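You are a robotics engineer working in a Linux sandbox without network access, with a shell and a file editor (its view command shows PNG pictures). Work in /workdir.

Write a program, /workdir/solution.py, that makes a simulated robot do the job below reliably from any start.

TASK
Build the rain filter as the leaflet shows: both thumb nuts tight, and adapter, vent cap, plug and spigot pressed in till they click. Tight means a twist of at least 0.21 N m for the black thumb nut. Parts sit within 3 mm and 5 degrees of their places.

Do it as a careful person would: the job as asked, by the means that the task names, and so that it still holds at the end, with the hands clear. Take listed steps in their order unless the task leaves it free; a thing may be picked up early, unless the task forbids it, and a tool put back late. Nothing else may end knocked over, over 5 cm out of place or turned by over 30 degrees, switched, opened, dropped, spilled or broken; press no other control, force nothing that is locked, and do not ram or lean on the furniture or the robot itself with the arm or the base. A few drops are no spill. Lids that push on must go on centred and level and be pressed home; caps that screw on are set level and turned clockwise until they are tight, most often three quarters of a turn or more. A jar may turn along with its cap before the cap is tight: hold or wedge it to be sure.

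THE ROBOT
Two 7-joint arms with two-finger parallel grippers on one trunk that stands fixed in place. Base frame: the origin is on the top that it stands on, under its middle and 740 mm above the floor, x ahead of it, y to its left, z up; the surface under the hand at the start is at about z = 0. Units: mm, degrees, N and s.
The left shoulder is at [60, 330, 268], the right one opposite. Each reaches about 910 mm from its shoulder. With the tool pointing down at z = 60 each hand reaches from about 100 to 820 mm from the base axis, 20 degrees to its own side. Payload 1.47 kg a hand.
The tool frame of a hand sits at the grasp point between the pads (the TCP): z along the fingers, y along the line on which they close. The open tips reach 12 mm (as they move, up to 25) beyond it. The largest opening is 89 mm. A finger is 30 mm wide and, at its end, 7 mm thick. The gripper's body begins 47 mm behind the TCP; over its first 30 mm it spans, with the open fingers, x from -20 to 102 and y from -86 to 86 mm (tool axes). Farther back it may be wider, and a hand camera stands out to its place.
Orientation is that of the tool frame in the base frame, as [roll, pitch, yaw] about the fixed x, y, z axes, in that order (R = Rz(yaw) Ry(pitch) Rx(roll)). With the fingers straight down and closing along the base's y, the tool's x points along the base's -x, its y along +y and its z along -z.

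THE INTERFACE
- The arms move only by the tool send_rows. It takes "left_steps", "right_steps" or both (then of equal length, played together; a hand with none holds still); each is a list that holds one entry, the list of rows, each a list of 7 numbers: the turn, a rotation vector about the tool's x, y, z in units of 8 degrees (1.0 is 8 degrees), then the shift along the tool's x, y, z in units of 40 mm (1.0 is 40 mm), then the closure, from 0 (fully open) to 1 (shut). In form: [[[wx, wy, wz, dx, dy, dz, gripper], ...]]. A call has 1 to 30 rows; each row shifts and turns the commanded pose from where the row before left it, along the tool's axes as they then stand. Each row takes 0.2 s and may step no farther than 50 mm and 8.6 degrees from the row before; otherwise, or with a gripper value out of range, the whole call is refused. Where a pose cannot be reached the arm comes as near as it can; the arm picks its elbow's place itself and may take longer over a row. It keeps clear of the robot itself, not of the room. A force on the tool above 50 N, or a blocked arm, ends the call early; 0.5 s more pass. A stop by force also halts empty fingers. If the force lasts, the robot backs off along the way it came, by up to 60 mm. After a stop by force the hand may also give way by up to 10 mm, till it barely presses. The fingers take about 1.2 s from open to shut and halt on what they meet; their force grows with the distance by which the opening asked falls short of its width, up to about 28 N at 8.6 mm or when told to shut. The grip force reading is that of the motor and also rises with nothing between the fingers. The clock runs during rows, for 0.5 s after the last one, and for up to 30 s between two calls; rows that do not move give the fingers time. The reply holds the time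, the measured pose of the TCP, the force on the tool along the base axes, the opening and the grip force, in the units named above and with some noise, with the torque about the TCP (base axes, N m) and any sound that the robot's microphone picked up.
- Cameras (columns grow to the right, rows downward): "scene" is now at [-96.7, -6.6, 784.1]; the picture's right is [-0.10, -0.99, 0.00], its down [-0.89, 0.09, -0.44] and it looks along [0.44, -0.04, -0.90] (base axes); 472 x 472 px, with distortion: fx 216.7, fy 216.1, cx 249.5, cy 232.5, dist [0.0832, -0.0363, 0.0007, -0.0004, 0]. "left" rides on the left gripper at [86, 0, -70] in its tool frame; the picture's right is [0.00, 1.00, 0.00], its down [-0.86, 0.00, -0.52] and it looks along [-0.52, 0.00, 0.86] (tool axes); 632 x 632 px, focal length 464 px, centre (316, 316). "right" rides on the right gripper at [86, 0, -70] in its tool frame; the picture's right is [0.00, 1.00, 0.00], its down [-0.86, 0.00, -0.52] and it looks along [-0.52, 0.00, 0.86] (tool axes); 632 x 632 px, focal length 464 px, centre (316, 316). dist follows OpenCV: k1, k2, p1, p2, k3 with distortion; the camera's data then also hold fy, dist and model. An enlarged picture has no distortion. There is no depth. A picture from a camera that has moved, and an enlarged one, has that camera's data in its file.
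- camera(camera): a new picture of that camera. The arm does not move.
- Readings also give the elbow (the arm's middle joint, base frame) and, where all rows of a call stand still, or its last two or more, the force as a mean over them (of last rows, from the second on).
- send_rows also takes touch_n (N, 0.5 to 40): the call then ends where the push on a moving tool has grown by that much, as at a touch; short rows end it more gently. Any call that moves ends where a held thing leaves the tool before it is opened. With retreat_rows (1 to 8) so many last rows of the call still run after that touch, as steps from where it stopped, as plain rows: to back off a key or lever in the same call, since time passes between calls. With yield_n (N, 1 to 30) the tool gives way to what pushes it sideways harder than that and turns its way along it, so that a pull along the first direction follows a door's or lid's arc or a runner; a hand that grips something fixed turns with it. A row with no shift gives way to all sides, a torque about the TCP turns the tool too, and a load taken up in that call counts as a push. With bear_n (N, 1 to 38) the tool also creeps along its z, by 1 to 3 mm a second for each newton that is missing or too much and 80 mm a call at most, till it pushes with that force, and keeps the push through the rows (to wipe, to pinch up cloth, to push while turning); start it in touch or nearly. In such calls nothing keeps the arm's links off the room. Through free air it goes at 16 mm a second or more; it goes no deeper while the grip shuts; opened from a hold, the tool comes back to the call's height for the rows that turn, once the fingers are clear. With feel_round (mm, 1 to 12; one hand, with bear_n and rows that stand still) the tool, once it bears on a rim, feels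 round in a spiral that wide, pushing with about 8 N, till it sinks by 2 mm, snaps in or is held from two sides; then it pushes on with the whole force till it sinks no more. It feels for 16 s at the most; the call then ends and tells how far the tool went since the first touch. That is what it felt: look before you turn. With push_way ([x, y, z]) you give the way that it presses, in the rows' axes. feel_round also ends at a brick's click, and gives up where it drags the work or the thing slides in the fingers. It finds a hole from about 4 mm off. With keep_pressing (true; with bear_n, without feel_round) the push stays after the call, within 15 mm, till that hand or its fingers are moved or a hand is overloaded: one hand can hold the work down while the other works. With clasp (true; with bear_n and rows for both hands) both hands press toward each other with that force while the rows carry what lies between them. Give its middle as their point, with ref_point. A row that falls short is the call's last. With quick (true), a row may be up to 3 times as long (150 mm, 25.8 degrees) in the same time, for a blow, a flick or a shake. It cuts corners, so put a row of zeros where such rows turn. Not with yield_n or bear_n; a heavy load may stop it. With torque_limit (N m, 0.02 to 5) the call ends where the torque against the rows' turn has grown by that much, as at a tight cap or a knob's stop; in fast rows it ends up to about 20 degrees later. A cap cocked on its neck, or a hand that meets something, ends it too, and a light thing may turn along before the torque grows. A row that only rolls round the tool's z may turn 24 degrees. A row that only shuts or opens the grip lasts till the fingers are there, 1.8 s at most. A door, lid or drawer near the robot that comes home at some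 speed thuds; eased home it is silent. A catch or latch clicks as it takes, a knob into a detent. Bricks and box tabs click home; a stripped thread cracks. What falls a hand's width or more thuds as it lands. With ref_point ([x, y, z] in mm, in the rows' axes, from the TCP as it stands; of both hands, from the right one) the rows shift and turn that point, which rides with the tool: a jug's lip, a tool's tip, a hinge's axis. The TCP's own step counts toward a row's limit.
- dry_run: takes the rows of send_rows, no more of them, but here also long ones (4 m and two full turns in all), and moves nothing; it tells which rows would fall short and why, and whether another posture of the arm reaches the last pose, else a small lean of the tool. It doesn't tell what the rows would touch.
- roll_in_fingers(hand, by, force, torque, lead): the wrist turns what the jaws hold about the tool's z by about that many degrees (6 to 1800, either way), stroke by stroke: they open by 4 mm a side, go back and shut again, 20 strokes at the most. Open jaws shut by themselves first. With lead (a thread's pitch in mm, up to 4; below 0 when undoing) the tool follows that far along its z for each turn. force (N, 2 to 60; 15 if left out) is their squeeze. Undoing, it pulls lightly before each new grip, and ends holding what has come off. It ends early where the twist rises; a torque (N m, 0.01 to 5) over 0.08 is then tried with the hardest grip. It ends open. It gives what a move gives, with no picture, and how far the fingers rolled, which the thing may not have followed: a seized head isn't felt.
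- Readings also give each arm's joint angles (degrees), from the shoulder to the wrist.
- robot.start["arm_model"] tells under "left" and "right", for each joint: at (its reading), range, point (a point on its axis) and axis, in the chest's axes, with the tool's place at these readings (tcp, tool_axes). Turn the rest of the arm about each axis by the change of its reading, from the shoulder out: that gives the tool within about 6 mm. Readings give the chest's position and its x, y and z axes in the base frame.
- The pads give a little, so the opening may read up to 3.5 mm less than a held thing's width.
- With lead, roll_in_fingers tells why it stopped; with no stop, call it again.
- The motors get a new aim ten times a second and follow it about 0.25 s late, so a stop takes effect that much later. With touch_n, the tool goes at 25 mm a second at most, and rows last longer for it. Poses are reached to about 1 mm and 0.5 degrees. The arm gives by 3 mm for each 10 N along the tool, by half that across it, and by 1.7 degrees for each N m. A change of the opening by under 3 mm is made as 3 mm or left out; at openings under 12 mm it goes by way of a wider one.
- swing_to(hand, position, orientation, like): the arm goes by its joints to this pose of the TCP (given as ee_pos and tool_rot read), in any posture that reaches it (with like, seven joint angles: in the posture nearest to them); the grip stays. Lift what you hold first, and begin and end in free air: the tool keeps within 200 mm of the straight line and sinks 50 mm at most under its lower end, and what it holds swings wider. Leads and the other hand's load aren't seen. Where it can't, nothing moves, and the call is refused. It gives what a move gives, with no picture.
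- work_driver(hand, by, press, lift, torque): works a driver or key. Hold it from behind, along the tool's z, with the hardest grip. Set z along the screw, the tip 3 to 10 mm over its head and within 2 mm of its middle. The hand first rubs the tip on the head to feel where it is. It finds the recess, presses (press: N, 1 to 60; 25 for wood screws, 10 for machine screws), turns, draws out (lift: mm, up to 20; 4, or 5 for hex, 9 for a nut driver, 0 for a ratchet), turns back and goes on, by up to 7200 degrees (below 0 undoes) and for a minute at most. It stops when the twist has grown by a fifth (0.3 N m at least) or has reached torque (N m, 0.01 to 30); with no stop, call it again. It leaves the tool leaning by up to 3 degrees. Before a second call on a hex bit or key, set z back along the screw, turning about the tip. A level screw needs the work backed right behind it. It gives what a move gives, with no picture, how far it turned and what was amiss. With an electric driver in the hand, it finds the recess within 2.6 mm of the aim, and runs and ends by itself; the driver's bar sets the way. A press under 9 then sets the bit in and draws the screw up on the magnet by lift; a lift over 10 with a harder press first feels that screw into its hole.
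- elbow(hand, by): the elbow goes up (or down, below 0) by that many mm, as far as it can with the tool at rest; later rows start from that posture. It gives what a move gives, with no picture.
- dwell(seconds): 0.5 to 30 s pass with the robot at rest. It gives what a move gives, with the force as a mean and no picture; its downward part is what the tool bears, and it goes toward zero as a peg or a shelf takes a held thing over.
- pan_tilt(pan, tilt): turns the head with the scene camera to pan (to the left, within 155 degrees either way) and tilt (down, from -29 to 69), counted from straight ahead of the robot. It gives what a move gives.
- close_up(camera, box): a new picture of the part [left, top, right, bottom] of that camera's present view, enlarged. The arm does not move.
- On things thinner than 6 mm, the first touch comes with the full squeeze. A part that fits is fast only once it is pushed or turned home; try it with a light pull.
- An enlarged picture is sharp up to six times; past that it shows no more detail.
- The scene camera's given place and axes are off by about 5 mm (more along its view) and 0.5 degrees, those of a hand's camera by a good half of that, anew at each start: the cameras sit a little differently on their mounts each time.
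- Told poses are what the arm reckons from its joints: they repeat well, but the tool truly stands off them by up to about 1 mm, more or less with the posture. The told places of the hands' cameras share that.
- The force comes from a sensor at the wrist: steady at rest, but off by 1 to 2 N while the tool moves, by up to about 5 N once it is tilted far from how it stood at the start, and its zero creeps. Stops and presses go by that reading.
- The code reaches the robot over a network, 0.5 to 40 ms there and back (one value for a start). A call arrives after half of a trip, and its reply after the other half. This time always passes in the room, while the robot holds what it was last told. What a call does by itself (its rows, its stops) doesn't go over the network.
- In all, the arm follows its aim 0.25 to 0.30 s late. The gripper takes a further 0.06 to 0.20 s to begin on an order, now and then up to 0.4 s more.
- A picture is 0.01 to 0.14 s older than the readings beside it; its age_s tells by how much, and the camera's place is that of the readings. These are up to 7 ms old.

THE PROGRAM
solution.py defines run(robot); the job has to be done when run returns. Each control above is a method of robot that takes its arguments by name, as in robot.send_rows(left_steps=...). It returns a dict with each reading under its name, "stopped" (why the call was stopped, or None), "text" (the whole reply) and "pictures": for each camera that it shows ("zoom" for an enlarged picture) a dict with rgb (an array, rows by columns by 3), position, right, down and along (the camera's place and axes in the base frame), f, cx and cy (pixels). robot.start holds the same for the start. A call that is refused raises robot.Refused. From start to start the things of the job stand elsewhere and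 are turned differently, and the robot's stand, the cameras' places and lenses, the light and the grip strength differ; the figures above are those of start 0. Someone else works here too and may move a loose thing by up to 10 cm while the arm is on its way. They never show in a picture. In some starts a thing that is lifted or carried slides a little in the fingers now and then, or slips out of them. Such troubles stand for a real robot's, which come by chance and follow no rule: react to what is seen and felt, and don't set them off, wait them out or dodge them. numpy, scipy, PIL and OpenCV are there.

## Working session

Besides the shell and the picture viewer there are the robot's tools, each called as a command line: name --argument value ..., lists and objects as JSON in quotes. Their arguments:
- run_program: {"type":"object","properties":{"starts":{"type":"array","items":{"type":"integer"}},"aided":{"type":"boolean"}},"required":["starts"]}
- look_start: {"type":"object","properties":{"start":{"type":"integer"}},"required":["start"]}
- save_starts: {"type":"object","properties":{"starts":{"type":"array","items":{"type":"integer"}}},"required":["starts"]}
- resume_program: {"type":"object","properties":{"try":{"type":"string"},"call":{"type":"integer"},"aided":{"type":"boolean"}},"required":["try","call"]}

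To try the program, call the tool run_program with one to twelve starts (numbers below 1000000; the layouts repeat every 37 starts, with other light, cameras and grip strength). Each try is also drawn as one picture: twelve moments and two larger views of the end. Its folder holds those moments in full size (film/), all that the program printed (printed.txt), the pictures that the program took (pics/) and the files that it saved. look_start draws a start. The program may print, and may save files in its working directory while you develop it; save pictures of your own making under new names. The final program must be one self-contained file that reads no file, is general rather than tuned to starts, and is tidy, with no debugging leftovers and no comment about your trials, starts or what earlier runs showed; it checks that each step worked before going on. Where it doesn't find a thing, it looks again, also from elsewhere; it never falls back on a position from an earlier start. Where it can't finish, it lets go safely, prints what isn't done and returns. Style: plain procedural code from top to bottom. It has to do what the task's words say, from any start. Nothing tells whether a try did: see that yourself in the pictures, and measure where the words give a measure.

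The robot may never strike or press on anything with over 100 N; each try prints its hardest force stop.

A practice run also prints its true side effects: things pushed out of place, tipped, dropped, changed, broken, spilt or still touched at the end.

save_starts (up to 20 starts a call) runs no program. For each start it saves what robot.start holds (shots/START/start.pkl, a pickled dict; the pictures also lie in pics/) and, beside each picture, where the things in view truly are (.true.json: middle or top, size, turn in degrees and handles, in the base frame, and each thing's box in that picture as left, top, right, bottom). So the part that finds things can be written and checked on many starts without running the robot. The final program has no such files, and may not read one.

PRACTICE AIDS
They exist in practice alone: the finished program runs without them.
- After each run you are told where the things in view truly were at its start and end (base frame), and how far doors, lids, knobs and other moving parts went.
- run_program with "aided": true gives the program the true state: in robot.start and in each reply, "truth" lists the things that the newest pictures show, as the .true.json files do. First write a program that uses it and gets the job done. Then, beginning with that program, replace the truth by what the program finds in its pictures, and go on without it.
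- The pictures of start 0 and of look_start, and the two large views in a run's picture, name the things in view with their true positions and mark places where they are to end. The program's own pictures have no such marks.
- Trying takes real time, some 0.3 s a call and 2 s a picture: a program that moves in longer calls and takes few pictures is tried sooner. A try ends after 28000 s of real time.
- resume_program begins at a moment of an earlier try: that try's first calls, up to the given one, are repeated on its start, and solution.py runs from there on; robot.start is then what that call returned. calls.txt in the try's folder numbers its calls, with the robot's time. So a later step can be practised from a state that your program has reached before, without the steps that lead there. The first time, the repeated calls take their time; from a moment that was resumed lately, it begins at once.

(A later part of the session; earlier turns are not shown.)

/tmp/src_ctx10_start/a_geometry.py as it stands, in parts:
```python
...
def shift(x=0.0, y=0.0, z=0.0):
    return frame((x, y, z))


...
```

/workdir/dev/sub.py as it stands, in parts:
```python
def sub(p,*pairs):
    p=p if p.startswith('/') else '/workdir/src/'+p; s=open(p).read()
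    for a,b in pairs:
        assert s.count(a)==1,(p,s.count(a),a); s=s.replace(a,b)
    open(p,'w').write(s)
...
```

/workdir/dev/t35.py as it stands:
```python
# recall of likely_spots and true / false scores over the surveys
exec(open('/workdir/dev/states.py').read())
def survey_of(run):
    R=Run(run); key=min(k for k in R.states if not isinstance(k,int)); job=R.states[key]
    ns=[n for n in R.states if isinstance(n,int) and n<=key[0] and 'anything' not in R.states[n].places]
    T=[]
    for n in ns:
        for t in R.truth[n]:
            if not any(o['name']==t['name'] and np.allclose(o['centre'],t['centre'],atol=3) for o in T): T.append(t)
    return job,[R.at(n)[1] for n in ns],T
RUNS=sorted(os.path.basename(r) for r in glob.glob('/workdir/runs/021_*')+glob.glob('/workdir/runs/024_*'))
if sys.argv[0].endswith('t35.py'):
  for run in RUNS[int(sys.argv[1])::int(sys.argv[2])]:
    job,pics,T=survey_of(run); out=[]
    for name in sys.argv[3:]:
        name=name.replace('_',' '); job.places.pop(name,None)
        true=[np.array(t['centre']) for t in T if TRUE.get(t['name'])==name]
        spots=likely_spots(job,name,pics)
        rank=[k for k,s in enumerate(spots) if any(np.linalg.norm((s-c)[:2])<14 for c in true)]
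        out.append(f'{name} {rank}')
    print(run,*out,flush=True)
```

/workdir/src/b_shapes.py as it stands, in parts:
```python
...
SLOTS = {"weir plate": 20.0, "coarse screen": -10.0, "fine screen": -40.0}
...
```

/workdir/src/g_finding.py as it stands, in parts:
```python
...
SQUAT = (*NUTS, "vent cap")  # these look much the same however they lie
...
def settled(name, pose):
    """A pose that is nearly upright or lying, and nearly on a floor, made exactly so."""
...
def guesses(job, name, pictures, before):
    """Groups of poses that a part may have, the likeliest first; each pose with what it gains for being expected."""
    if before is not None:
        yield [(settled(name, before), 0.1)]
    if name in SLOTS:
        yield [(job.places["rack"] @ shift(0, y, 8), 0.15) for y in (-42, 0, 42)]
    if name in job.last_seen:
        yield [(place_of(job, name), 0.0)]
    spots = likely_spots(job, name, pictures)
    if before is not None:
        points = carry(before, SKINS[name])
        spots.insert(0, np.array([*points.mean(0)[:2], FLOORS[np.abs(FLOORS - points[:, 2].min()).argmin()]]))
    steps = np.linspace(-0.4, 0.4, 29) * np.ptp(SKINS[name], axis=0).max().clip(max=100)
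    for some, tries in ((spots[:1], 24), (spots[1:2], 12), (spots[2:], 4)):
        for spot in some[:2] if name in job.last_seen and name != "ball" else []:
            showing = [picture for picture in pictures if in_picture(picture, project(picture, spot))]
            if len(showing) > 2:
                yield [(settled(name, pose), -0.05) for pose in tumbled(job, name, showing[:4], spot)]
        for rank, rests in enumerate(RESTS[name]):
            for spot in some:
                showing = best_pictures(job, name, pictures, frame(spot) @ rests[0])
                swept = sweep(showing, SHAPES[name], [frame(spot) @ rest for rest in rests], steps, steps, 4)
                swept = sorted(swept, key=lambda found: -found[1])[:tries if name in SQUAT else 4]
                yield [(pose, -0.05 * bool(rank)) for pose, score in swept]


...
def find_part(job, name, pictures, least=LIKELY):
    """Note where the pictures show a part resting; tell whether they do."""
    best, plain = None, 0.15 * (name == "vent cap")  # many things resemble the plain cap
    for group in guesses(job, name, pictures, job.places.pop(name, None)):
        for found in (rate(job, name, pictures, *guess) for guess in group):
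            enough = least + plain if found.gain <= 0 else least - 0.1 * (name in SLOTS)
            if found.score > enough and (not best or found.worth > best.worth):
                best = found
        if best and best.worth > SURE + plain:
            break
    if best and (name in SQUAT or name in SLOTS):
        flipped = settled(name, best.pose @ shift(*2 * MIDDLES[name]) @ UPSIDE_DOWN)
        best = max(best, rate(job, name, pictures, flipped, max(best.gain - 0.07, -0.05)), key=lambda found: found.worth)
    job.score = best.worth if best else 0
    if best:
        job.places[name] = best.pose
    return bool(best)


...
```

```bash
cd /workdir; sed -n 260,480p src/i_steps.py; cat dev/build.sh dev/dbg.sh dev/debug.py dev/states.py
```

```text
        take(job, part, plan)
        if not better_place:
            return
        put(job, better_place)
    raise Trouble("no grip suits its place")


def set_down(job):
    """Put the held part back where it was, or on a free place of the bench."""
    name, pose = job.held.name, tool(job, job.working) @ job.held.pose
    ways = RESTS[name], [as_it_is(name, pose)], [as_it_is(name, pose, 15)]
    for goal in [resting_goal(name, job.held.home)] + [goal for each in ways for goal in free_places(job, name, each)]:
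        if plan_put(job, job.working, name, held_grip(job), goal):
            return put(job, goal)
    raise Trouble("there is no place to set it down")


def check_seat(job, name):
    """See that a part sits in its seat; in doubt, look from other sides too."""
    for bearing in (None, 180, 60):
        for picture in [look(job)] if bearing is None else view(job, job.places[name][:3, 3], 260, tilt=20, bearing=bearing):
            off = check_housing(job, picture)
            seat = off @ job.places[name]
            pose, score = match(job, name, [picture], seat, (1, 1, 1, 1, 1, 1))
            moved, turned = change(name, seat, pose)
            job.score = score, moved, turned
            if score > 0.25 and moved < 2.5 and turned < 4:
                job.places[name] = inverse(off) @ (pose if name == "lid" else seat)
                return
    job.seated.remove(name)
    forget(job, name, job.places[name][:3, 3])
    raise Trouble("it does not sit in its place")


# ---------------------------------------------------------------- pressing and screwing

def presses_at(height, opening, leans, spin=0.0, upright=0.0):
    """Ways to set the finger tips, or their leading edges, 5 mm off a part's face at this height."""
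    return [SimpleNamespace(span=opening, cost=abs(abs(lean) - upright) / 10,
                            pose=shift(z=height + 5) @ turn(z=spin) @ turn(x=180) @ turn(y=lean) @ shift(14.5 * np.sign(lean), 0, -tip_reach(opening)))
            for lean in leans]


PRESSES = {"adapter": presses_at(23, 42, (0,), 90),
           "vent cap": presses_at(19, 0, both_ways(0, 20, 40)),
           "plug": presses_at(22, 0, both_ways(40, 55, 70, 82), upright=70),
           "spigot": presses_at(22, 16, both_ways(55, 70, 82), upright=70)}


def hover_over(job, name, option, grip):
    """Bring a hand close before a seated part, corrected by a picture; give the tool's pose for the grip."""
    job.places[name] = option.pose @ inverse(grip.pose)
    approach(job, option)
    glide(job, job.places[name] @ grip.pose @ shift(z=-30), 0.7)
    ready = check_housing(job, look(job)) @ job.places[name] @ grip.pose
    glide(job, ready @ shift(z=-30), 0.4)
    if feel_toward(job, ready) > 2:
        raise Trouble("the fingers met something on the way to it")
    return ready


def press(job, name):
    """Press a part home with the finger tips, till it clicks."""
    way = seat_of(job, name).way
    ready = hover_over(job, name, *plan_reach(job, name, job.places[name], PRESSES[name], (0.0,), -3 * way))
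    unloaded = force_at_rest(job)
    feel_toward(job, frame(way * 9) @ ready)
    push_home(job, way, unloaded, 5.0)
    ease(job, unloaded)
    glide(job, ready)
    withdraw(job)
    if not job.clicked:
        raise Trouble("it did not click")


NUT_GRIP, NUT_FREE, TIGHT = 20.0, 38.0, 0.26


def roll_rows(angle, down=0.0, step=23.9):
    count = int(abs(angle) / step) + 1
    return [[0, 0, angle / count, 0, 0, down / count]] * count


def roll_range(job, option):
    """The widest range of clockwise wrist angles through which the hand can roll freely at an option."""
    arm, rolls = job.arms[option.hand], np.arange(-120, 121, 10)
    angles = np.c_[np.tile(option.angles[:6], (len(rolls), 1)), rolls * arm["clockwise"]]
    obstacles = room(job, without=NUTS) + arm_shape(job, other(option.hand), PARKED)
    free = (link_room(arm, angles, obstacles) > 5) & (clearance(obstacles, carry_each(tool_poses(arm, angles), skin(hand_shape(OPEN)[8:], 14))) > 5)
    runs = ndimage.label(free)[0]
    if not free.any():
        raise Trouble("the hand has no room to turn it")
    widest = rolls[runs == np.bincount(runs[free]).argmax()]
    return widest[0], widest[-1]


def screw(job, name):
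    """Run a thumb nut down its stud, stroke by stroke, and tighten it."""
    option, grip = plan_reach(job, name, job.places[name], grips_at(10, 29.4, (0,), (4,)), (NUT_FREE - 29.4,), 10 * UP)
    hand, (first, last) = option.hand, roll_range(job, option)
    hover_over(job, name, option, grip)
    lowest = (seat_of(job, name).pose @ shift(z=-NUT_TRAVEL) @ grip.pose)[2, 3]

    def wrist():
        return posture(job, hand)[6] * job.arms[hand]["clockwise"]

    def regrip(opening):
        if send(job, [[*STILL, NUT_FREE]] + roll_rows(first - wrist()) + [STILL, [*STILL, opening]]):
            raise Trouble("the hand was stopped: " + job.now["stopped"])

    turned = 0.0
    while turned < 360 * (NUT_TRAVEL / NUT_PITCH + 3):
        regrip(NUT_GRIP)
        begin = wrist()
        down = min((last - begin) / 360 * NUT_PITCH, max(tool(job, hand)[2, 3] - lowest, 0))
        stopped = send(job, [[0, 0, 0, 0, 0, 0.8]] + roll_rows(last - begin, down), torque_limit=0.15)
        turned += wrist() - begin
        if stopped and turned > 360 * (NUT_TRAVEL / NUT_PITCH - 1.5):
            break
        send(job, [[0, 0, 0, 0, 0, -0.8, NUT_FREE]])
    firm = 0
    for attempt in range(4):
        regrip(0)
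        twists = []
        while wrist() < last - 12 and sum(twist > TIGHT for twist in twists) < 4 and len(twists) < 14:
            send(job, roll_rows(8, step=3))
            twists.append(job.now[hand + "_ft_torque"][2])
        firm += max(twists, default=0) > TIGHT
        if firm == 2:
            break
    set_grip(job, NUT_FREE)
    withdraw(job)
    job.places[name] = job.places[name] @ shift(z=lowest - (job.places[name] @ grip.pose)[2, 3])
    if not firm:
        raise Trouble("it did not get tight")


# ---------------------------------------------------------------- the job

def recover(job):
    """After trouble, note a part that has left the fingers and bring the hand back to free air."""
    hand = job.working
    job.failures += [job.tried] if job.tried is not None else []
    job.tried = None
    try:
        if job.held and not holding(job):
            forget(job, job.held.name, tool(job, hand)[:3, 3])
            job.held = None
            send(job, [STILL] * 5)
        if not job.held and job.now[hand + "_grasp_force"] > 10 and width(job, hand) > 3:
            set_grip(job, width(job, hand) + 8)
        if job.way_back is not None:
            glide(job, job.way_back)
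    except Trouble as trouble:
        print("backing off:", trouble)


def mount(job, name):
    """Put one part in its place and make it fast, trying again after trouble."""
    job.clicked = False
    for attempt in range(14):
        try:
            if name not in job.seated:
                if job.held and (job.held.name != name or job.held.tries >= PUT_TRIES):
                    set_down(job)
                if not job.held:
                    fetch(job, name)
                if job.held:
                    put(job, seat_of(job, name))
            if name in PRESSES and job.clicked:
                return
            check_seat(job, name)
            if name in PRESSES:
                press(job, name)
            if name in NUTS:
                screw(job, name)
                check_seat(job, name)
            return
        except Trouble as trouble:
            print(f"{name}: {trouble}")
            recover(job)
    raise Trouble(f"the {name} could not be fitted")


def let_go(job):
    """End with empty hands, clear of the filter."""
    for attempt in range(8):
        try:
            if job.held:
                set_down(job)
            for hand in (job.working, other(job.working)):
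                park(job, hand)
            return
        except Trouble as trouble:
            print("clearing the hands:", trouble)
            recover(job)


def run(robot):
    start = robot.start
    job = SimpleNamespace(robot=robot, now=start, arms={hand: describe_arm(start, hand) for hand in HANDS}, working="right",
                          openings=dict.fromkeys(HANDS, OPEN), mounts={}, calibrated=set(), places={}, held=None, seated=[],
                          chance=np.random.default_rng(0), clicked=False, way_back=None, tried=None, failures=[], last_seen={}, misses={name: [] for name in SEATS},
                          trails={hand: [] for hand in HANDS})
    for hand in HANDS:
        job.mounts[hand] = inverse(tool(job, hand)) @ camera_pose(start["pictures"][hand])
    to_do = list(SEATS)
    try:
        survey(job)
        while to_do:
            mount(job, to_do[0])
            to_do.pop(0)
    except Trouble as trouble:
        print("giving up:", trouble)
    let_go(job)
    print("not done: " + ", ".join(to_do) if to_do else "the rain filter is built")
#!/bin/bash
# build.sh [extra files]: solution.py from src and the extras
cd /workdir; cat src/*.py "$@" > solution.py; python3 -m py_compile solution.py && wc -l solution.py
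#!/bin/bash
cd /workdir; dev/build.sh dev/logger.py dev/truth.py dev/debug.py "$@"

import time as _time, copy as _copy, os as _os, traceback as _tb
np.set_printoptions(precision=1, suppress=True, linewidth=160)
_J = [None]
def _p(*a):
    j = _J[0]
    _print(f"[{j.robot.n} {j.now['time_s']:.0f}s]" if j else '', *a, flush=True, file=_dbg)
import builtins as _b
_print, _dbg = _b.print, open('debug.txt', 'w')
def print(*a):
    _p('>>', *a); _print(*a, flush=True)
def _true(job, name, near):
    best = None
    for t in job.robot.truth:
        if TRUE.get(t['name']) == (name if name not in NUTS else 'first nut'):
            d = np.linalg.norm(np.array(t['centre']) - near)
            if best is None or d < best[0]: best = (d, t)
def _err(job, name, pose):
    if name not in MID: return ''
    c = carry(pose, [0, 0, MID[name]]); t = _true(job, name, c)
    if not t: return f'at {c}'
    return f"at {c} err {c - np.array(t['centre'])} tilt {np.degrees(np.arccos(np.clip(pose[2,2],-1,1))):.0f}/{t['tilt']:.0f}"
def _wrap(fname, after=None, before=None):
    f = globals()[fname]
    def g(*a, **k):
        if hasattr(a[0], 'robot'): _J[0] = a[0]
        if before: before(*a, **k)
        t = _time.process_time()
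        try: r = f(*a, **k)
        except Trouble as e:
            _p(f'  !! {fname}: {e}'); raise
        if after: after(r, _time.process_time() - t, *a, **k)
        return r
    globals()[fname] = g
def _dump(job, tag):
    d = {k: v for k, v in vars(job).items() if k not in ('robot',)}
    d['now'] = {k: v for k, v in job.now.items() if k != 'pictures'}
    _pickle.dump((job.robot.n, tag, d), _states); _states.flush()
_states = open('states.pkl', 'wb')
_wrap('find_part', lambda r, t, job, name, pics, *a: _p(f'  find {name} n={len(pics)} {job.score:.2f} {t:.1f}s', _err(job, name, job.places[name]) if r else 'NONE'))
_wrap('find_fixture', lambda r, t, job, name, *a: _p(f'  fixture {name} {job.score:.2f} {t:.1f}s', (job.places[name][:3, 3], round(heading(job.places[name][:3, 0]), 1)) if r else 'NONE'))
_wrap('calibrate', lambda r, t, job: _p('  calibrated', job.working, job.working in job.calibrated, job.mounts[job.working][:3, 3]))
_wrap('mount', None, lambda job, name: (_p('== MOUNT', name), _dump(job, name)))
_wrap('look', None, lambda job: _dump(job, 'look'))
_wrap('plan_fetch', lambda r, t, job, name: _p(f'  plan {r[0]} {r[1].take.hand} lean {r[1].grip.lean} span {r[1].grip.span} open {r[1].take.opening:.0f} cost {r[1].cost:.1f} staged {r[2] is not None} {t:.1f}s'))
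_wrap('take', lambda r, t, job, name, plan: _p(f'  took w={width(job, job.working)}', _err(job, name, tool(job, job.working) @ job.held.pose)))
_wrap('check_hold', lambda r, t, job, pic: _p(f'  hold {job.score}', _err(job, job.held.name, tool(job, job.working) @ job.held.pose)))
_wrap('check_housing', lambda r, t, job, pic: _p(f'  housing {job.score:.2f}', job.places['housing'][:3, 3], f"{heading(job.places['housing'][:3, 0]):.2f}"))
_wrap('feel_toward', lambda r, t, job, *a, **k: _p(f'  feel short {r:.1f} F', force(job, job.working), job.now.get('heard') or ''))
_wrap('check_seat', lambda r, t, job, name, *a: _p('  seat', np.round(job.score, 2), _err(job, name, job.places[name])))
_wrap('push_home', lambda r, t, job, way, unl, far: _p(f'  PUSH clicked {job.clicked} F', force(job, job.working) - unl, job.now['stopped'] or ''))
_wrap('put'); _wrap('press'); _wrap('screw'); _wrap('search', None, lambda job, name: _p('  search', name))
_run = run
def run(robot):
    try: _run(Logged(robot))
    except Exception: print(_tb.format_exc()); raise
    _p('END')
exec(open('/workdir/dev/data.py').read())
np.set_printoptions(precision=1,suppress=True,linewidth=170)
def read_states(run):
    out={}
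    with open(f'/workdir/runs/{run}/states.pkl','rb') as f:
        while True:
            try: n,tag,d=pickle.load(f)
            except EOFError: return out
            d.setdefault('trails',{'left':[],'right':[]})
            if 'neighbours' in d['places']: d['places'].setdefault('verge',d['places']['neighbours'])
            out[(n+1) if tag=='look' else (n,tag)]=SimpleNamespace(**d)
class Run:
    def __init__(s,run):
        s.run=run; s.states=read_states(run); s.log=read_log(run)
        fs=sorted(f for f in glob.glob(f'/workdir/runs/{run}/pics/*.png') if not os.path.basename(f).startswith('000_')); fs.sort(key=lambda f:int(os.path.basename(f).split('_')[0]))
        s.files=dict(zip([n for n,name,a,r in s.log if name=='camera'],fs)); s.truth={n:r.get('truth',[]) for n,name,a,r in s.log}
    def at(s,n):
        job=s.states[n]; job.clicked=False; shot=shot_of(s.files[n])
        job.robot=SimpleNamespace(camera=lambda camera:{'pictures':{camera:shot}},truth=s.truth[n])
        p=look(job); p.shot=shot; return job,p
def true_of(job,name,near=None):
    c=[t for t in job.robot.truth if TRUE.get(t['name'])==(name if name not in NUTS else 'first nut')]
    return min(c,key=lambda t:np.linalg.norm(np.array(t['centre'])-(0 if near is None else near))) if c else None
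def now_at(R,n):
    return [r for k,name,a,r in R.log if k<=n and 'left_ee_pos' in r and name!='camera'][-1]
def job_at(R,n):
    key=max((k for k in R.states if (k if isinstance(k,int) else k[0])<=n),key=lambda k:k if isinstance(k,int) else k[0]+0.5)
    job=R.states[key]; job.now=now_at(R,n); return job
```

```bash
cd /workdir; cat dev/sub.py; cat dev/t62.py; cat dev/both.sh; cat dev/exp_drop2.py; cat dev/data.py | head -60
```

```text
def sub(p,*pairs):
    p=p if p.startswith('/') else '/workdir/src/'+p; s=open(p).read()
    for a,b in pairs:
        assert s.count(a)==1,(p,s.count(a),a); s=s.replace(a,b)
    open(p,'w').write(s)
def between(p,a,b,new):
    p=p if p.startswith('/') else '/workdir/src/'+p; s=open(p).read()
    i=s.index(a); j=s.index(b,i) if b else len(s); open(p,'w').write(s[:i]+new+s[j:])
exec(open('/workdir/dev/t35.py').read())
RUNS=sorted(os.path.basename(r) for r in glob.glob('/workdir/runs/028_*')+glob.glob('/workdir/runs/024_*'))
full=dict(SHAPES)
for run in RUNS[int(sys.argv[1])::2]:
    job,pics,T=survey_of(run); out=[]
    for name in SLOTS:
        pose=job.places.pop(name); r=[]
        for k in (2,1):
            SHAPES[name]=full[name][:k]
            f=[rate(job,name,pics,job.places['rack']@shift(0,y,8),0.15) for y in (-42,0,42)]; f.sort(key=lambda f:-f.score); r+=[f'{f[0].score:.2f}/{f[1].score:.2f}']
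        SHAPES[name]=full[name]; job.places[name]=pose; out.append(' '.join(r))
    print(run,*out,sep=' | ',flush=True)
#!/bin/bash
export OMP_NUM_THREADS=1; cd /workdir
timeout ${T:-560} python3 $1 0 2 "${@:2}" > v/o0.txt 2>&1 &
timeout ${T:-560} python3 $1 1 2 "${@:2}" > v/o1.txt 2>&1; wait; cat v/o0.txt v/o1.txt

# practice only: let each part fall once on its way, and see whether the program gets it to its seat
class _Spent(Exception): pass
_dropped, _began = set(), [0, 0]
_travel, _call, _mount = travel, call, mount
def travel(job, goal):
    if job.held and job.held.name not in _dropped and job.held.name in _DROP:
        name = job.held.name; _dropped.add(name)
        rng = np.random.default_rng(int(abs(job.now['time_s']) * 1000))
        stops = route(job, goal); job.way_back = None
        u = max(rng.uniform(-0.15, 1), 0) * (len(stops) - 1); k = int(u)
        for s in list(stops[1:k + 1]) + ([stops[k] + (u - k) * (stops[k + 1] - stops[k])] if u > 0.02 else []): swing(job, s)
        _p('DROP', name, 'from', (tool(job, job.working) @ job.held.pose)[:3, 3])
        set_grip(job, job.held.span + 10); send(job, [STILL] * 3); set_grip(job, job.held.span - 9)
        _began[0] = job.robot.n
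        raise Trouble('forced drop')
    _travel(job, goal)
def call(job, control, **a):
    if _began[0] and (job.robot.n - _began[0] > 260 or _time.process_time() - _began[1] > 900): raise _Spent()
    return _call(job, control, **a)
def mount(job, name):
    _began[:] = 0, _time.process_time()
    try:
        _mount(job, name); _p('RESULT', name, 'ok', job.robot.n - _began[0] if _began[0] else 0, round(_time.process_time() - _began[1]))
    except (Trouble, _Spent) as e:
        _p('RESULT', name, 'FAILED', repr(e), job.robot.n - _began[0], round(_time.process_time() - _began[1])); _began[0] = 0
        if job.held: set_grip(job, OPEN); job.held = None
        recover(job)
    _began[0] = 0
def screw(job, name): pass
_DROP = list(SEATS)
exec(open('/workdir/dev/lib.py').read())
from PIL import Image
import os
def read_log(run):
    out=[]
    with open(f'/workdir/runs/{run}/log.pkl','rb') as f:
        while True:
            try: out.append(pickle.load(f))
            except EOFError: return out
def shot_of(f):
    j=json.load(open(f[:-4]+'.json')); j['rgb']=np.array(Image.open(f).convert('RGB')); return j
def pose_of(r,h): return frame(r[h+'_ee_pos'],Rotation.from_euler('xyz',r[h+'_tool_rot'],degrees=True).as_matrix())
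NOM=frame((86,0,-70),turn(y=-31)[:3,:3]@turn(z=90)[:3,:3])
def load_run(run):
    log=read_log(run); fs=sorted(f for f in glob.glob(f'/workdir/runs/{run}/pics/*.png') if not os.path.basename(f).startswith('000'))
    st=log[0][3]; told={h:inverse(pose_of(st,h))@camera_pose(json.load(open(f'/workdir/runs/{run}/pics/000_{h}.json'))) for h in HANDS}
    shots=[];now=st;T={}
    for n,name,a,r in log:
        for t in r.get('truth',[]): T.setdefault((t['name'],tuple(np.round(np.array(t['centre'])/8))if 'nut' in t['name'] else 0),t)
        if name=='camera':
            f=fs[len(shots)]; h=a['camera']; s=shot_of(f); s.update(file=f,hand=h,opening=now[h+'_grip_width'],tool=pose_of(now,h),ctool=camera_pose(s)@inverse(NOM),truth=r.get('truth'),n=n,now=now); shots.append(s)
        elif 'time_s' in r and 'left_ee_pos' in r: now=r
    return SimpleNamespace(start=st,told=told,shots=shots,things=list(T.values()),log=log,run=run)
def pic_of(s,mount):
    p=picture_from(s,s['tool'],mount,s['opening']); p.shot=s; return p
def draw(p,shapes,hiders=[],step=2,k=1,gam=0.7,crop=None):
    im=cv2.resize((255*(p.shot['rgb']/255.)**gam).astype(np.uint8),None,fx=k,fy=k,interpolation=cv2.INTER_CUBIC)
    for i,sh in enumerate(shapes):
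        P,t=visible_outline(p,sh,hiders,step)
        for u,v in (project(p,P)+0.5)*k-0.5: cv2.circle(im,(int(round(u)),int(round(v))),1 if k>2 else 0,[(255,0,255),(0,255,255),(255,255,0)][i%3],-1)
    return im
def save(ims,cols,f='/workdir/v/a.png',sz=None):
    if sz: ims=[cv2.resize(i,(sz,sz),interpolation=cv2.INTER_AREA if i.shape[0]>sz else cv2.INTER_CUBIC) for i in ims]
    ims=ims+[ims[0]*0]*(-len(ims)%cols)
    Image.fromarray(np.vstack([np.hstack(ims[i:i+cols]) for i in range(0,len(ims),cols)])).save(f)
SURVEYS=[f'014_start{k}' for k in(3,7,14,16,19,25,27,29,31,34,4,13)]
def fingers_of(p): return placed(finger_shape(p.opening),p.tool)
def pic_of(s,mount,arms=None):
    rob=[]
    if arms:
        for h in HANDS: rob+=[ball(r,frame(p)) for r,p,l in zip(arms[h]['ball_radius'],link_balls(arms[h],s['now'][h+'_joint angles'])[0],arms[h]['ball_link']) if l<4]
    p=picture_from(s,s['tool']@mount,placed(finger_shape(s['opening']),s['tool'])+rob); p.shot=s; p.tool=s['tool']; p.opening=s['opening']; return p
def err(n,a,b):
    c=np.array([0,0,MID.get(n,0)]); d=carry(a,c)-carry(b,c); t=np.degrees(np.arccos(np.clip(a[:3,2]@b[:3,2],-1,1)))
    y=heading((inverse(b)@a)[:3,0]); y=(y+90)%180-90 if n in('adapter',*SLOTS,'lid','housing','leaflet') else 0
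    return f'd={np.round(d,1)} tilt={0 if n=="ball" else t:.0f} yaw={y:.1f}'
```

```bash
cd /workdir; grep -h ">>" runs/028_*/debug.txt | sed 's/^\[[^]]*\] //' | sort | uniq -c | sort -rn | head -30; grep -h "find weir" runs/028_*/debug.txt | awk '{print $6,$7,$8}' | tr '\n' ';'; echo; grep -h "find weir" runs/029_*/debug.txt | head -20; cat dev/t35.py dev/t37.py
```

```text
     11 >> the rain filter is built
      7 >> adapter: no hand can take it
      6 >> adapter: it is nowhere to be seen
      3 >> fine screen: it has slid in the fingers
      2 >> weir plate: it has slid in the fingers
      2 >> vent cap: the hand fell short
      2 >> vent cap: it lies otherwise than it seemed to
      2 >> vent cap: it has slid in the fingers
      1 >> vent cap: this grip does not suit its place
      1 >> vent cap: the left arm was stopped: stopped (left hand): the held thing left the tool; the commanded pose is now the measured one
      1 >> vent cap: the hand was stopped: stopped in row 3 (left hand): the arm was blocked; the commanded pose is now the measured one
      1 >> spigot: no free way for the right arm
      1 >> not done: adapter, vent cap, plug, spigot
      1 >> giving up: the adapter could not be fitted
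      1 >> first nut: it is not where it was
      1 >> first nut: it has slid in the fingers
      1 >> fine screen: the hand was stopped: stopped in row 5 (right hand): the held thing left the tool; the commanded pose is now the measured one
      1 >> ball: it has slid in the fingers
      1 >> adapter: the right arm was stopped: stopped (right hand): the held thing left the tool; the commanded pose is now the measured one
n=9 0.46 1.3s;n=1 0.56 0.1s;n=2 0.60 0.2s;n=9 0.57 0.6s;n=1 0.63 0.1s;n=2 0.64 0.2s;n=9 0.47 0.6s;n=1 0.62 0.1s;n=2 0.60 0.2s;n=9 0.48 0.8s;n=1 0.64 0.1s;n=2 0.64 0.3s;n=9 0.58 1.1s;n=1 0.71 0.1s;n=2 0.67 0.3s;n=9 0.46 1.3s;n=1 0.57 0.1s;n=2 0.59 0.2s;n=9 0.58 1.0s;n=1 0.67 0.1s;n=2 0.68 0.3s;n=9 0.55 1.0s;n=1 0.63 0.1s;n=2 0.59 0.3s;n=9 0.49 1.0s;n=1 0.61 0.1s;n=2 0.63 0.2s;n=9 0.62 0.6s;n=1 0.66 0.1s;n=2 0.63 0.3s;n=9 0.51 1.1s;n=1 0.58 0.1s;n=2 0.59 0.3s;n=9 0.52 1.2s;n=1 0.57 0.1s;n=2 0.58 0.3s;
[63 82s]   find weir plate n=9 0.42 45.6s at [363.7 300.9  44. ] err [-1.3  0.9  0. ] tilt 0/0
[429 946s]   find weir plate n=1 0.55 0.2s at [364.  300.3  43.9] err [-1.   0.3 -0.1] tilt 0/0
[431 947s]   find weir plate n=2 0.54 0.6s at [364.1 300.1  43.9] err [-0.9  0.1 -0.1] tilt 0/0
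[454 977s]   find weir plate n=4 0.55 1.2s at [364.  300.8  44.1] err [0.  0.8 0.1] tilt 0/0
[458 983s]   find weir plate n=1 0.52 0.3s at [363.4 300.1  43.9] err [-0.6  0.1 -0.1] tilt 0/0
[460 985s]   find weir plate n=2 0.54 0.7s at [363.5 300.   43.9] err [-0.5  0.  -0.1] tilt 0/0
[542 1096s]   find weir plate n=1 0.55 0.2s at [363.3 299.5  44. ] err [-0.7 -0.5 -0. ] tilt 0/0
[545 1099s]   find weir plate n=2 0.54 0.7s at [363.4 299.6  43.9] err [-0.6 -0.4 -0.1] tilt 0/0
[632 1224s]   find weir plate n=1 0.57 0.2s at [362.6 301.2  44. ] err [-1.4  1.2  0. ] tilt 180/0
[641 1249s]   find weir plate n=1 0.57 0.2s at [360.3 299.   44.1] err [-3.7 -1.   0.1] tilt 180/0
[643 1250s]   find weir plate n=2 0.54 0.6s at [359.7 299.2  44.1] err [-4.3 -0.8  0.1] tilt 180/0
[66 92s]   find weir plate n=9 0.54 1.5s at [363.7 100.1  44. ] err [-1.3  0.1 -0. ] tilt 0/0
[395 731s]   find weir plate n=1 0.65 0.2s at [365.2 100.3  44. ] err [0.2 0.3 0. ] tilt 0/0
[400 735s]   find weir plate n=2 0.62 0.5s at [365.3 100.4  43.9] err [ 0.3  0.4 -0.1] tilt 0/0
[425 772s]   find weir plate n=4 0.67 0.8s at [363.5 100.3  43.9] err [-0.5  0.3 -0.1] tilt 0/0
[429 776s]   find weir plate n=1 0.59 0.2s at [364.4 100.2  44. ] err [ 0.4  0.2 -0. ] tilt 0/0
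[431 778s]   find weir plate n=2 0.58 0.5s at [364.3 100.2  44. ] err [0.3 0.2 0. ] tilt 0/0
# recall of likely_spots and true / false scores over the surveys
exec(open('/workdir/dev/states.py').read())
def survey_of(run):
    R=Run(run); key=min(k for k in R.states if not isinstance(k,int)); job=R.states[key]
    ns=[n for n in R.states if isinstance(n,int) and n<=key[0] and 'anything' not in R.states[n].places]
    T=[]
    for n in ns:
        for t in R.truth[n]:
            if not any(o['name']==t['name'] and np.allclose(o['centre'],t['centre'],atol=3) for o in T): T.append(t)
    return job,[R.at(n)[1] for n in ns],T
RUNS=sorted(os.path.basename(r) for r in glob.glob('/workdir/runs/021_*')+glob.glob('/workdir/runs/024_*'))
if sys.argv[0].endswith('t35.py'):
  for run in RUNS[int(sys.argv[1])::int(sys.argv[2])]:
    job,pics,T=survey_of(run); out=[]
    for name in sys.argv[3:]:
        name=name.replace('_',' '); job.places.pop(name,None)
        true=[np.array(t['centre']) for t in T if TRUE.get(t['name'])==name]
        spots=likely_spots(job,name,pics)
        rank=[k for k,s in enumerate(spots) if any(np.linalg.norm((s-c)[:2])<14 for c in true)]
        out.append(f'{name} {rank}')
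    print(run,*out,flush=True)
# true and best false score over the surveys
exec(open('/workdir/dev/t35.py').read())
_ls=likely_spots
for run in RUNS[int(sys.argv[1])::int(sys.argv[2])]:
    job,pics,T=survey_of(run); out=[]
    for name in sys.argv[3:]:
        name=name.replace('_',' '); job.places.pop(name,None)
        true=[np.array(t['centre']) for t in T if TRUE.get(t['name'])==name]
        off=lambda P:min(np.linalg.norm(carry(P,[0,0,MID[name]])-c) for c in true)
        likely_spots=_ls; t=time.time(); ok=find_part(job,name,pics); o=f'{name} {job.score:.2f} off {off(job.places[name]) if ok else -1:.1f} tilt {np.degrees(np.arccos(job.places[name][2,2].clip(-1,1))) if ok else 0:.0f} {time.time()-t:.0f}s'
        keep=job.places.pop(name,None)
        likely_spots=lambda *a:[s for s in _ls(*a) if min(np.linalg.norm((s-c)[:2]) for c in true)>40]
        ok=find_part(job,name,pics,0.05); o+=f' false {job.score:.2f} {job.places[name][:3,3].round() if ok else ""}'
        job.places[name]=keep
        out.append(o)
    print(run,*out,sep=' | ',flush=True)
```

```bash
cd /workdir; cat > /tmp/e.py <<'EOF'
exec(open('dev/sub.py').read())
sub('g_finding.py',
("""    if before is not None:
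        yield [(settled(name, before), 0.1)]
    if name in SLOTS:
        yield [(job.places["rack"] @ shift(0, y, 8), 0.15) for y in (-42, 0, 42)]
""","""    if before is not None:
        yield [(settled(name, before), 0.2 if name in SLOTS else 0.1)]
    elif name in SLOTS:
        yield [(job.places["rack"] @ shift(0, y, 8), 0.25) for y in (-42, 0, 42)]
"""),
("""if name in job.last_seen and name != "ball" else []""","""if name in job.last_seen and name not in ("ball", "lid") else []"""),
("""least - 0.1 * (name in SLOTS)""","""least - 0.15 * (name in SLOTS)"""),
("""    if best and (name in SQUAT or name in SLOTS):""","""    if best and (name in SQUAT or name in SLOTS and best.gain <= 0):"""),
)
EOF
python3 /tmp/e.py; dev/dbg.sh; grep -n "" runs/028_start55/debug.txt | tail -60 | cut -c1-200
```

```text
1945 solution.py
203:[1026 2464s]   find adapter n=4 0.00 51.7s NONE
204:[1053 2525s]   find adapter n=13 0.00 86.8s NONE
205:[1081 2589s]   find adapter n=13 0.00 83.4s NONE
206:[1112 2654s]   find adapter n=13 0.00 84.5s NONE
207:[1112 2654s]   !! search: it is nowhere to be seen
208:[1112 2654s] >> adapter: it is nowhere to be seen
209:[1112 2654s]   search adapter
210:[1120 2694s]   find adapter n=2 0.00 49.5s NONE
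211:[1124 2728s]   find adapter n=3 0.00 54.5s NONE
212:[1127 2763s]   find adapter n=4 0.00 50.0s NONE
213:[1154 2822s]   find adapter n=13 0.00 85.7s NONE
214:[1182 2884s]   find adapter n=13 0.25 83.4s at [266.4 144.1  23.2] err [-0.6 -0.9 -2.8] tilt 177/172
215:[1182 2884s]   !! plan_fetch: no hand can take it
216:[1182 2884s] >> adapter: no hand can take it
217:[1182 2884s]   search adapter
218:[1188 2920s]   find adapter n=2 0.00 32.5s NONE
219:[1192 2954s]   find adapter n=3 0.00 65.3s NONE
220:[1195 2988s]   find adapter n=4 0.00 55.1s NONE
221:[1222 3048s]   find adapter n=13 0.00 84.0s NONE
222:[1250 3111s]   find adapter n=13 0.25 71.1s at [266.1 143.2  24.6] err [-0.9 -1.8 -1.4] tilt 178/172
223:[1250 3111s]   !! plan_fetch: no hand can take it
224:[1250 3111s] >> adapter: no hand can take it
225:[1250 3111s]   search adapter
226:[1256 3146s]   find adapter n=2 0.00 31.0s NONE
227:[1260 3180s]   find adapter n=3 0.00 56.6s NONE
228:[1263 3214s]   find adapter n=4 0.00 53.4s NONE
229:[1290 3273s]   find adapter n=13 0.00 82.3s NONE
230:[1318 3333s]   find adapter n=13 0.26 80.4s at [265.6 143.   25. ] err [-1.4 -2.  -1. ] tilt 179/172
231:[1318 3333s]   !! plan_fetch: no hand can take it
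232:[1318 3333s] >> adapter: no hand can take it
233:[1318 3333s]   search adapter
234:[1324 3369s]   find adapter n=2 0.00 31.2s NONE
235:[1328 3402s]   find adapter n=3 0.00 54.2s NONE
236:[1331 3436s]   find adapter n=4 0.00 58.0s NONE
237:[1358 3496s]   find adapter n=13 0.00 83.1s NONE
238:[1386 3559s]   find adapter n=13 0.00 78.3s NONE
239:[1417 3627s]   find adapter n=13 0.00 91.1s NONE
240:[1417 3627s]   !! search: it is nowhere to be seen
241:[1417 3627s] >> adapter: it is nowhere to be seen
242:[1417 3627s]   search adapter
243:[1425 3667s]   find adapter n=2 0.00 39.6s NONE
244:[1429 3701s]   find adapter n=3 0.00 54.6s NONE
245:[1432 3734s]   find adapter n=4 0.00 51.7s NONE
246:[1459 3794s]   find adapter n=13 0.00 85.6s NONE
247:[1487 3857s]   find adapter n=13 0.24 77.9s at [266.7 143.5  25.2] err [-0.3 -1.5 -0.8] tilt 171/172
248:[1487 3857s]   !! plan_fetch: no hand can take it
249:[1487 3857s] >> adapter: no hand can take it
250:[1487 3857s]   search adapter
251:[1493 3893s]   find adapter n=2 0.00 38.7s NONE
252:[1497 3926s]   find adapter n=3 0.00 64.7s NONE
253:[1500 3960s]   find adapter n=4 0.00 48.6s NONE
254:[1527 4022s]   find adapter n=13 0.00 89.6s NONE
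255:[1555 4085s]   find adapter n=13 0.00 82.3s NONE
256:[1586 4152s]   find adapter n=13 0.00 85.8s NONE
257:[1586 4152s]   !! search: it is nowhere to be seen
258:[1586 4152s] >> adapter: it is nowhere to be seen
259:[1586 4152s]   !! mount: the adapter could not be fitted
260:[1586 4152s] >> giving up: the adapter could not be fitted
261:[1588 4186s] >> not done: adapter, vent cap, plug, spigot
262:[1588 4186s] END
```

run_program --starts '[106,109]' --aided true

```text
start 106: the program ran to its end; ended at 912 s after 575 calls; force stops 0; side effects: none; picture: runs/030_start106/film.png
truly, at the start (base frame, mm): weir plate middle [365.0, 300.0, 44.0], turned -90.0 degrees; coarse screen middle [365.0, 258.0, 44.0], turned -90.0 degrees; fine screen middle [365.0, 342.0, 44.0], turned -90.0 degrees; leaf basket middle [193.0, 174.0, 36.0], turned 77.0 degrees; float ball middle [469.0, 112.0, 18.0], turned -111.0 degrees; filter lid middle [390.0, 40.0, 64.0], turned -90.0 degrees; black thumb nut middle [463.0, -216.0, 8.0], turned -120.0 degrees; black thumb nut middle [333.0, -198.0, 16.0], turned 150.0 degrees; downspout adapter middle [179.0, 342.0, 22.0], turned -6.0 degrees; vent cap middle [92.0, -186.0, 10.0], turned 17.0 degrees; drain plug middle [243.0, -192.0, 25.0], turned -90.0 degrees; hose spigot middle [272.0, -253.0, 21.0], turned -82.0 degrees; roller leaflet middle [584.0, -670.0, 133.0], turned -90.0 degrees; filter leaflet middle [610.0, 6.0, 133.0], turned -91.0 degrees
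truly, at the end (base frame, mm): leaf basket middle [260.0, 113.0, 56.0], turned -15.0 degrees; filter lid middle [260.0, 39.0, 109.0], turned -90.0 degrees; black thumb nut middle [260.0, -98.0, 108.0], turned -143.0 degrees; black thumb nut middle [260.0, 178.0, 108.0], turned 89.0 degrees; downspout adapter middle [260.0, 111.0, 124.0], turned 90.0 degrees; vent cap middle [259.0, -43.0, 110.0], turned 16.0 degrees; drain plug middle [194.0, 112.0, 42.0], turned -90.0 degrees; hose spigot middle [185.0, -42.0, 60.0], turned -90.0 degrees
the rain filter is built

start 109: the program ran to its end; ended at 808 s after 544 calls; force stops 0; side effects: none; picture: runs/030_start109/film.png
truly, at the start (base frame, mm): weir plate middle [365.0, 100.0, 44.0], turned -90.0 degrees; coarse screen middle [365.0, 58.0, 44.0], turned -90.0 degrees; fine screen middle [365.0, 142.0, 44.0], turned -90.0 degrees; leaf basket middle [221.0, 111.0, 36.0], turned 50.0 degrees; float ball middle [299.0, -317.0, 18.0], turned -56.0 degrees; filter lid middle [390.0, -160.0, 64.0], turned -90.0 degrees; black thumb nut middle [442.0, -275.0, 8.0], turned -115.0 degrees; black thumb nut middle [417.0, -329.0, 8.0], turned -102.0 degrees; downspout adapter middle [497.0, 60.0, 22.0], turned 73.0 degrees; vent cap middle [435.0, -448.0, 10.0], turned 142.0 degrees; drain plug middle [305.0, -417.0, 21.0], turned -85.0 degrees; filter leaflet middle [602.0, -216.0, 133.0], turned -86.0 degrees
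truly, at the end (base frame, mm): leaf basket middle [261.0, -87.0, 56.0], turned 35.0 degrees; filter lid middle [260.0, -160.0, 109.0], turned -90.0 degrees; black thumb nut middle [260.0, -22.0, 108.0], turned -130.0 degrees; black thumb nut middle [260.0, -298.0, 108.0], turned -156.0 degrees; downspout adapter middle [260.0, -88.0, 124.0], turned 89.0 degrees; vent cap middle [259.0, -242.0, 110.0], turned 141.0 degrees; drain plug middle [194.0, -88.0, 42.0], turned -90.0 degrees; hose spigot middle [185.0, -242.0, 60.0], turned -90.0 degrees
the rain filter is built
```

```bash
cd /workdir; grep -h ">>\|!!" runs/030_*/debug.txt | cut -c1-200; cat dev/logger.py dev/truth.py
```

```text
[575 912s] >> the rain filter is built
[544 808s] >> the rain filter is built

import pickle as _pickle
class Logged:
    def __init__(s,robot):
        s._r=robot; s.start=robot.start; s.Refused=robot.Refused; s.n=0; s.f=open('log.pkl','wb'); s.truth=robot.start.get('truth',[])
        s.put('start',{},robot.start)
    def put(s,name,a,r):
        _pickle.dump((s.n,name,a,{k:v for k,v in r.items() if k!='pictures'}),s.f); s.f.flush()
    def __getattr__(s,name):
        def f(**a):
            s.n+=1
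            try: r=getattr(s._r,name)(**a)
            except s._r.Refused as e: s.put(name,a,{'refused':str(e)}); raise
            s.put(name,a,r); s.truth=r.get('truth',s.truth); return r
        return f
TRUE={'weir plate':'weir plate','coarse screen':'coarse screen','fine screen':'fine screen','leaf basket':'basket','float ball':'ball','filter lid':'lid',
 'downspout adapter':'adapter','vent cap':'vent cap','drain plug':'plug','hose spigot':'spigot','filter leaflet':'leaflet','black thumb nut':'first nut'}
MID={'basket':36,'ball':0,'lid':13.5,'adapter':21.5,'vent cap':9.5,'plug':4.5,'spigot':14,'first nut':8,'second nut':8,'weir plate':36,'coarse screen':36,'fine screen':36}
def true_places(things):
    P={}
    for t in things:
        n=TRUE.get(t['name'])
        if not n: continue
        if n=='first nut' and n in P: n='second nut'
        c=np.array(t['centre'],float)
        if n=='leaflet': P[n]=shift(c[0],c[1])@turn(z=t['yaw']+90)@shift(-96.5); continue
        R=turn(z=t['yaw'])@turn(x=t['tilt'])@turn(z=90)
        if n=='ball': R=np.eye(4)
        P[n]=frame(c)@R@shift(z=-MID[n])
        if t['tilt']==0 and n not in('ball',): P[n][2,3]=t['foot_top_z'][0]
    return P
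def true_fixtures(P):
    H=shift(260,round(P['lid'][1,3]))
    return {'housing':H,'stand':H@shift(130),'rack':H@shift(105,260),'board':H@shift(45,-268),'neighbours':H,'verge':H}
def goals(H):
    L=H@shift(z=RIM)
    G={'basket':(H@shift(0,BASKET_Y,FLOOR),-85*UP),'ball':(H@shift(0,BALL_Y,50.5),-75*UP)}
    for n,y in SLOTS.items(): G[n]=(H@shift(0,y,FLOOR),-85*UP)
    G['lid']=(L,-35*UP)
    G['first nut']=(L@shift(0,STUD_Y,3),-35*UP); G['second nut']=(L@shift(0,-STUD_Y,3),-35*UP)
    G['adapter']=(L@shift(0,BASKET_Y,3),-35*UP); G['vent cap']=(L@shift(0,BALL_Y,3),-35*UP)
    for n,p in PORTS.items(): G[n]=(H@p,np.array([25.,0,0]))
    return G
```

View /workdir/runs/030_start106/film.png

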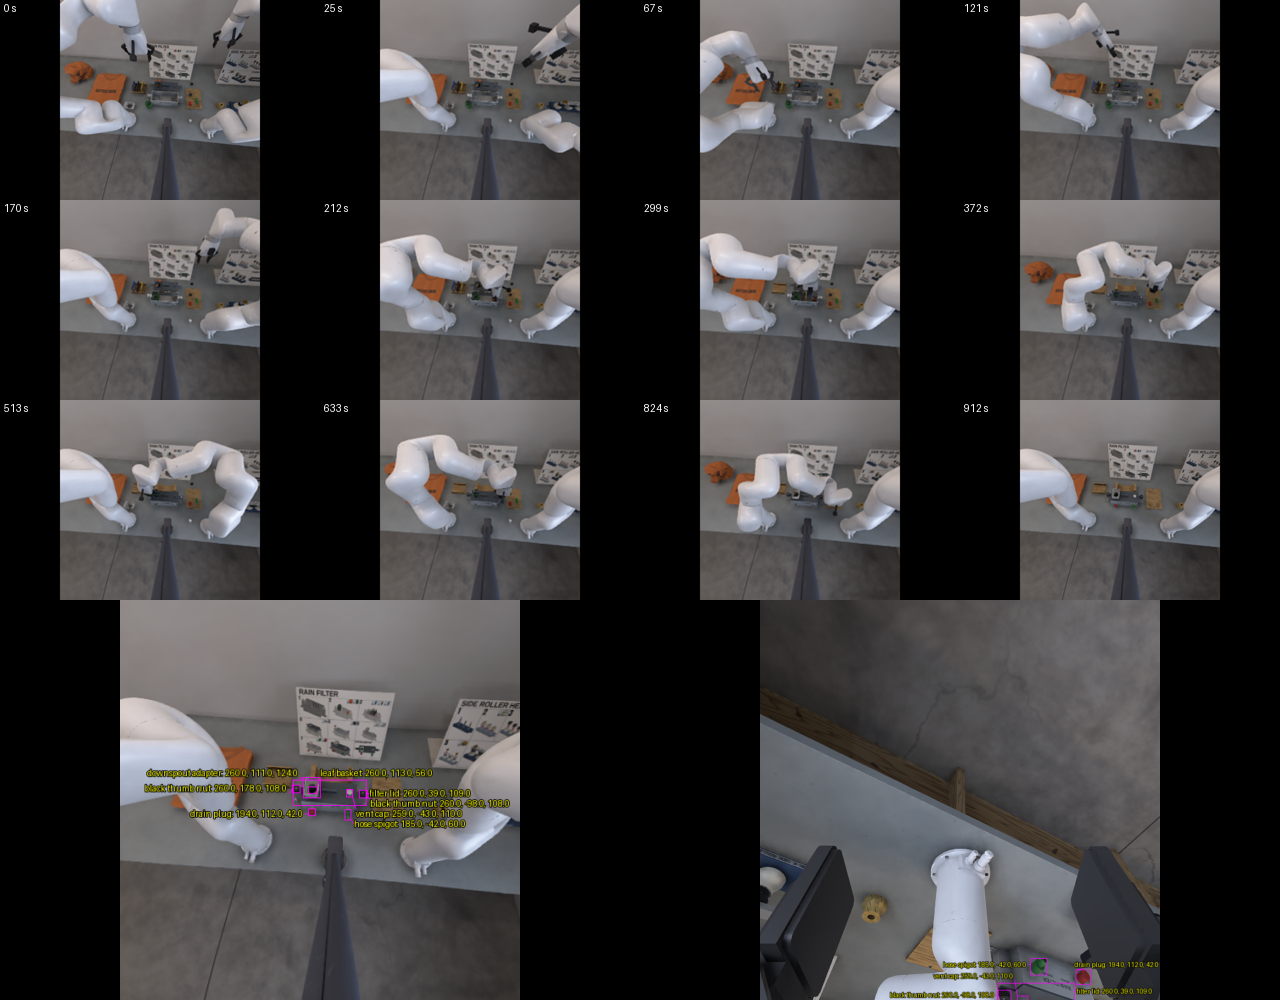

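```bash
cd /workdir; cat dev/slips.py; OMP_NUM_THREADS=1 timeout 500 python3 dev/slips.py 2>&1 | tail -60; grep -l "left the tool\|left the fingers" runs/02[1-468]_*/debug.txt runs/030*/debug.txt
```

```text
import pickle,glob,sys,numpy as np,re
np.set_printoptions(precision=0,suppress=True)
for run in sorted(glob.glob('/workdir/runs/'+sys.argv[1])):
    try: f=open(run+'/log.pkl','rb')
    except OSError: continue
    out=[]
    while True:
        try: n,name,a,r=pickle.load(f)
        except EOFError: break
        if 'left the tool' in str(r.get('stopped')) or 'thud' in str(r.get('heard')): out.append((n,name,round(r['time_s']),r.get('heard')))
    try: t=open(run+'/debug.txt').read()
    except OSError: t=open(run+'/printed.txt').read()
    sl=re.findall(r'([a-z ]+): it has (slid|left)',''.join(l for l in t.splitlines(True) if '!!' not in l))
    print(run[-12:],out,[(a.strip(),b) for a,b in sl])
Traceback (most recent call last):
  File "/workdir/dev/slips.py", line 3, in <module>
    for run in sorted(glob.glob('/workdir/runs/'+sys.argv[1])):
                                                 ~~~~~~~~^^^
IndexError: list index out of range
runs/021_start25/debug.txt
runs/021_start33/debug.txt
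runs/021_start34/debug.txt
runs/024_start53/debug.txt
runs/026_start52/debug.txt
runs/026_start65/debug.txt
runs/026_start66/debug.txt
runs/028_start50/debug.txt
runs/028_start55/debug.txt
runs/028_start65/debug.txt
```

```bash
cd /workdir; for r in 029_start69 029_start72; do echo $r; grep -h "DROP\|RESULT" runs/$r/debug.txt | cut -c1-160; done; cat dev/mkresume.py
```

```text
029_start69
[92 155s] DROP basket from [257.8 116.9 108.4]
[356 836s] RESULT basket FAILED _Spent() 261 707
[376 887s] DROP ball from [373.1  18.5 143.1]
[425 942s] RESULT ball ok 46 5
[437 955s] DROP weir plate from [365.1 299.3  96.8]
[662 1276s] RESULT weir plate FAILED Trouble('the weir plate could not be fitted') 222 58
[673 1305s] DROP coarse screen from [364.8 258.8  78.9]
[937 1647s] RESULT coarse screen FAILED _Spent() 261 27
[961 1674s] DROP fine screen from [375.8 225.5 118.3]
[1149 2197s] RESULT fine screen FAILED Trouble('the fine screen could not be fitted') 185 789
[1537 3185s] RESULT lid FAILED Trouble('the lid could not be fitted') 1537 1451
[1552 3232s] DROP first nut from [275.8 153.9 155.5]
[1816 3822s] RESULT first nut FAILED _Spent() 261 342
[1845 3859s] DROP second nut from [ 456.  -215.5   73.7]
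[1910 4005s] RESULT second nut ok 62 184
    _mount(job, name); _p('RESULT', name, 'ok', job.robot.n - _began[0] if _began[0] else 0, round(_time.process_time() - _began[1]))
    pose = place_of(job, name) @ shift(z=BALL_DROP * (name == "ball"))
029_start72
[87 134s] DROP basket from [253.   28.4 171.3]
[351 667s] RESULT basket FAILED _Spent() 261 350
[367 689s] DROP ball from [ 261.6 -242.3  128. ]
[385 711s] RESULT ball ok 15 3
[408 745s] DROP weir plate from [364.7 100.2  78.6]
[454 812s] RESULT weir plate ok 43 6
[471 832s] DROP coarse screen from [ 285.3 -140.2  126.2]
[661 1248s] RESULT coarse screen FAILED Trouble('the coarse screen could not be fitted') 187 249
[683 1289s] DROP fine screen from [369.1  33.8 103.3]
[854 1639s] RESULT fine screen FAILED Trouble('the fine screen could not be fitted') 168 159
[869 1665s] DROP lid from [ 271.5 -161.2  139.1]
[931 1776s] RESULT lid ok 59 38
[949 1796s] DROP first nut from [ 369.2 -137.5  140.5]
[983 1866s] DROP second nut from [ 442.9 -245.7   73.2]
[1107 2169s] RESULT first nut FAILED _Spent() 121 1028
[1151 2256s] RESULT second nut ok 0 13
[1168 2276s] DROP adapter from [497.6  61.5  78.5]
[1252 2389s] RESULT adapter ok 81 16
[1274 2421s] DROP vent cap from [ 339.7 -280.5  141.4]
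[1538 2984s] RESULT vent cap FAILED _Spent() 261 336
[1555 3011s] DROP plug from [183.8 -64.1 143.4]
[1819 3399s] RESULT plug FAILED _Spent() 261 66
[1838 3433s] DROP spigot from [ 188.8 -308.   158.2]
[1932 3581s] RESULT spigot ok 91 28
# mkresume.py RUN PART [extra.py]: build a solution.py that goes on from the mount of PART (or from call N) in RUN
exec(open('/workdir/dev/states.py').read())
import base64, subprocess, zlib
run,part=sys.argv[1:3]; R=Run(run)
if part.isdigit(): n=int(part); job=job_at(R,n); part=[p for p in SEATS if p not in job.seated][0] if len(sys.argv)<5 else sys.argv[4]
else: n=[k[0] for k in R.states if not isinstance(k,int) and k[1]==part][0]; job=R.states[(n,part)]
blob=base64.b64encode(zlib.compress(pickle.dumps(vars(job)))).decode()
open('/workdir/dev/_resume.py','w').write(f'''
import base64 as _b64, zlib as _zlib
def _go(job):
    try:
        for name in list(SEATS)[list(SEATS).index({part!r}):]: mount(job, name)
    except Trouble as t: print('giving up', t)
    let_go(job)
def _run(robot):
    job = new_job_like(robot, _pickle.loads(_zlib.decompress(_b64.b64decode({blob!r}))))
    _J[0] = job; robot.n = {n}
    _go(job)
def new_job_like(robot, d):
    job = SimpleNamespace(**d); job.robot = robot; job.chance = np.random.default_rng(0)
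    if 'left_ee_pos' in robot.start: job.now = robot.start
    return job
''')
subprocess.run(['/workdir/dev/dbg.sh','dev/_resume.py']+[a for a in sys.argv[3:4] if a!='-'])
print('resume',run,'at call',n)
```

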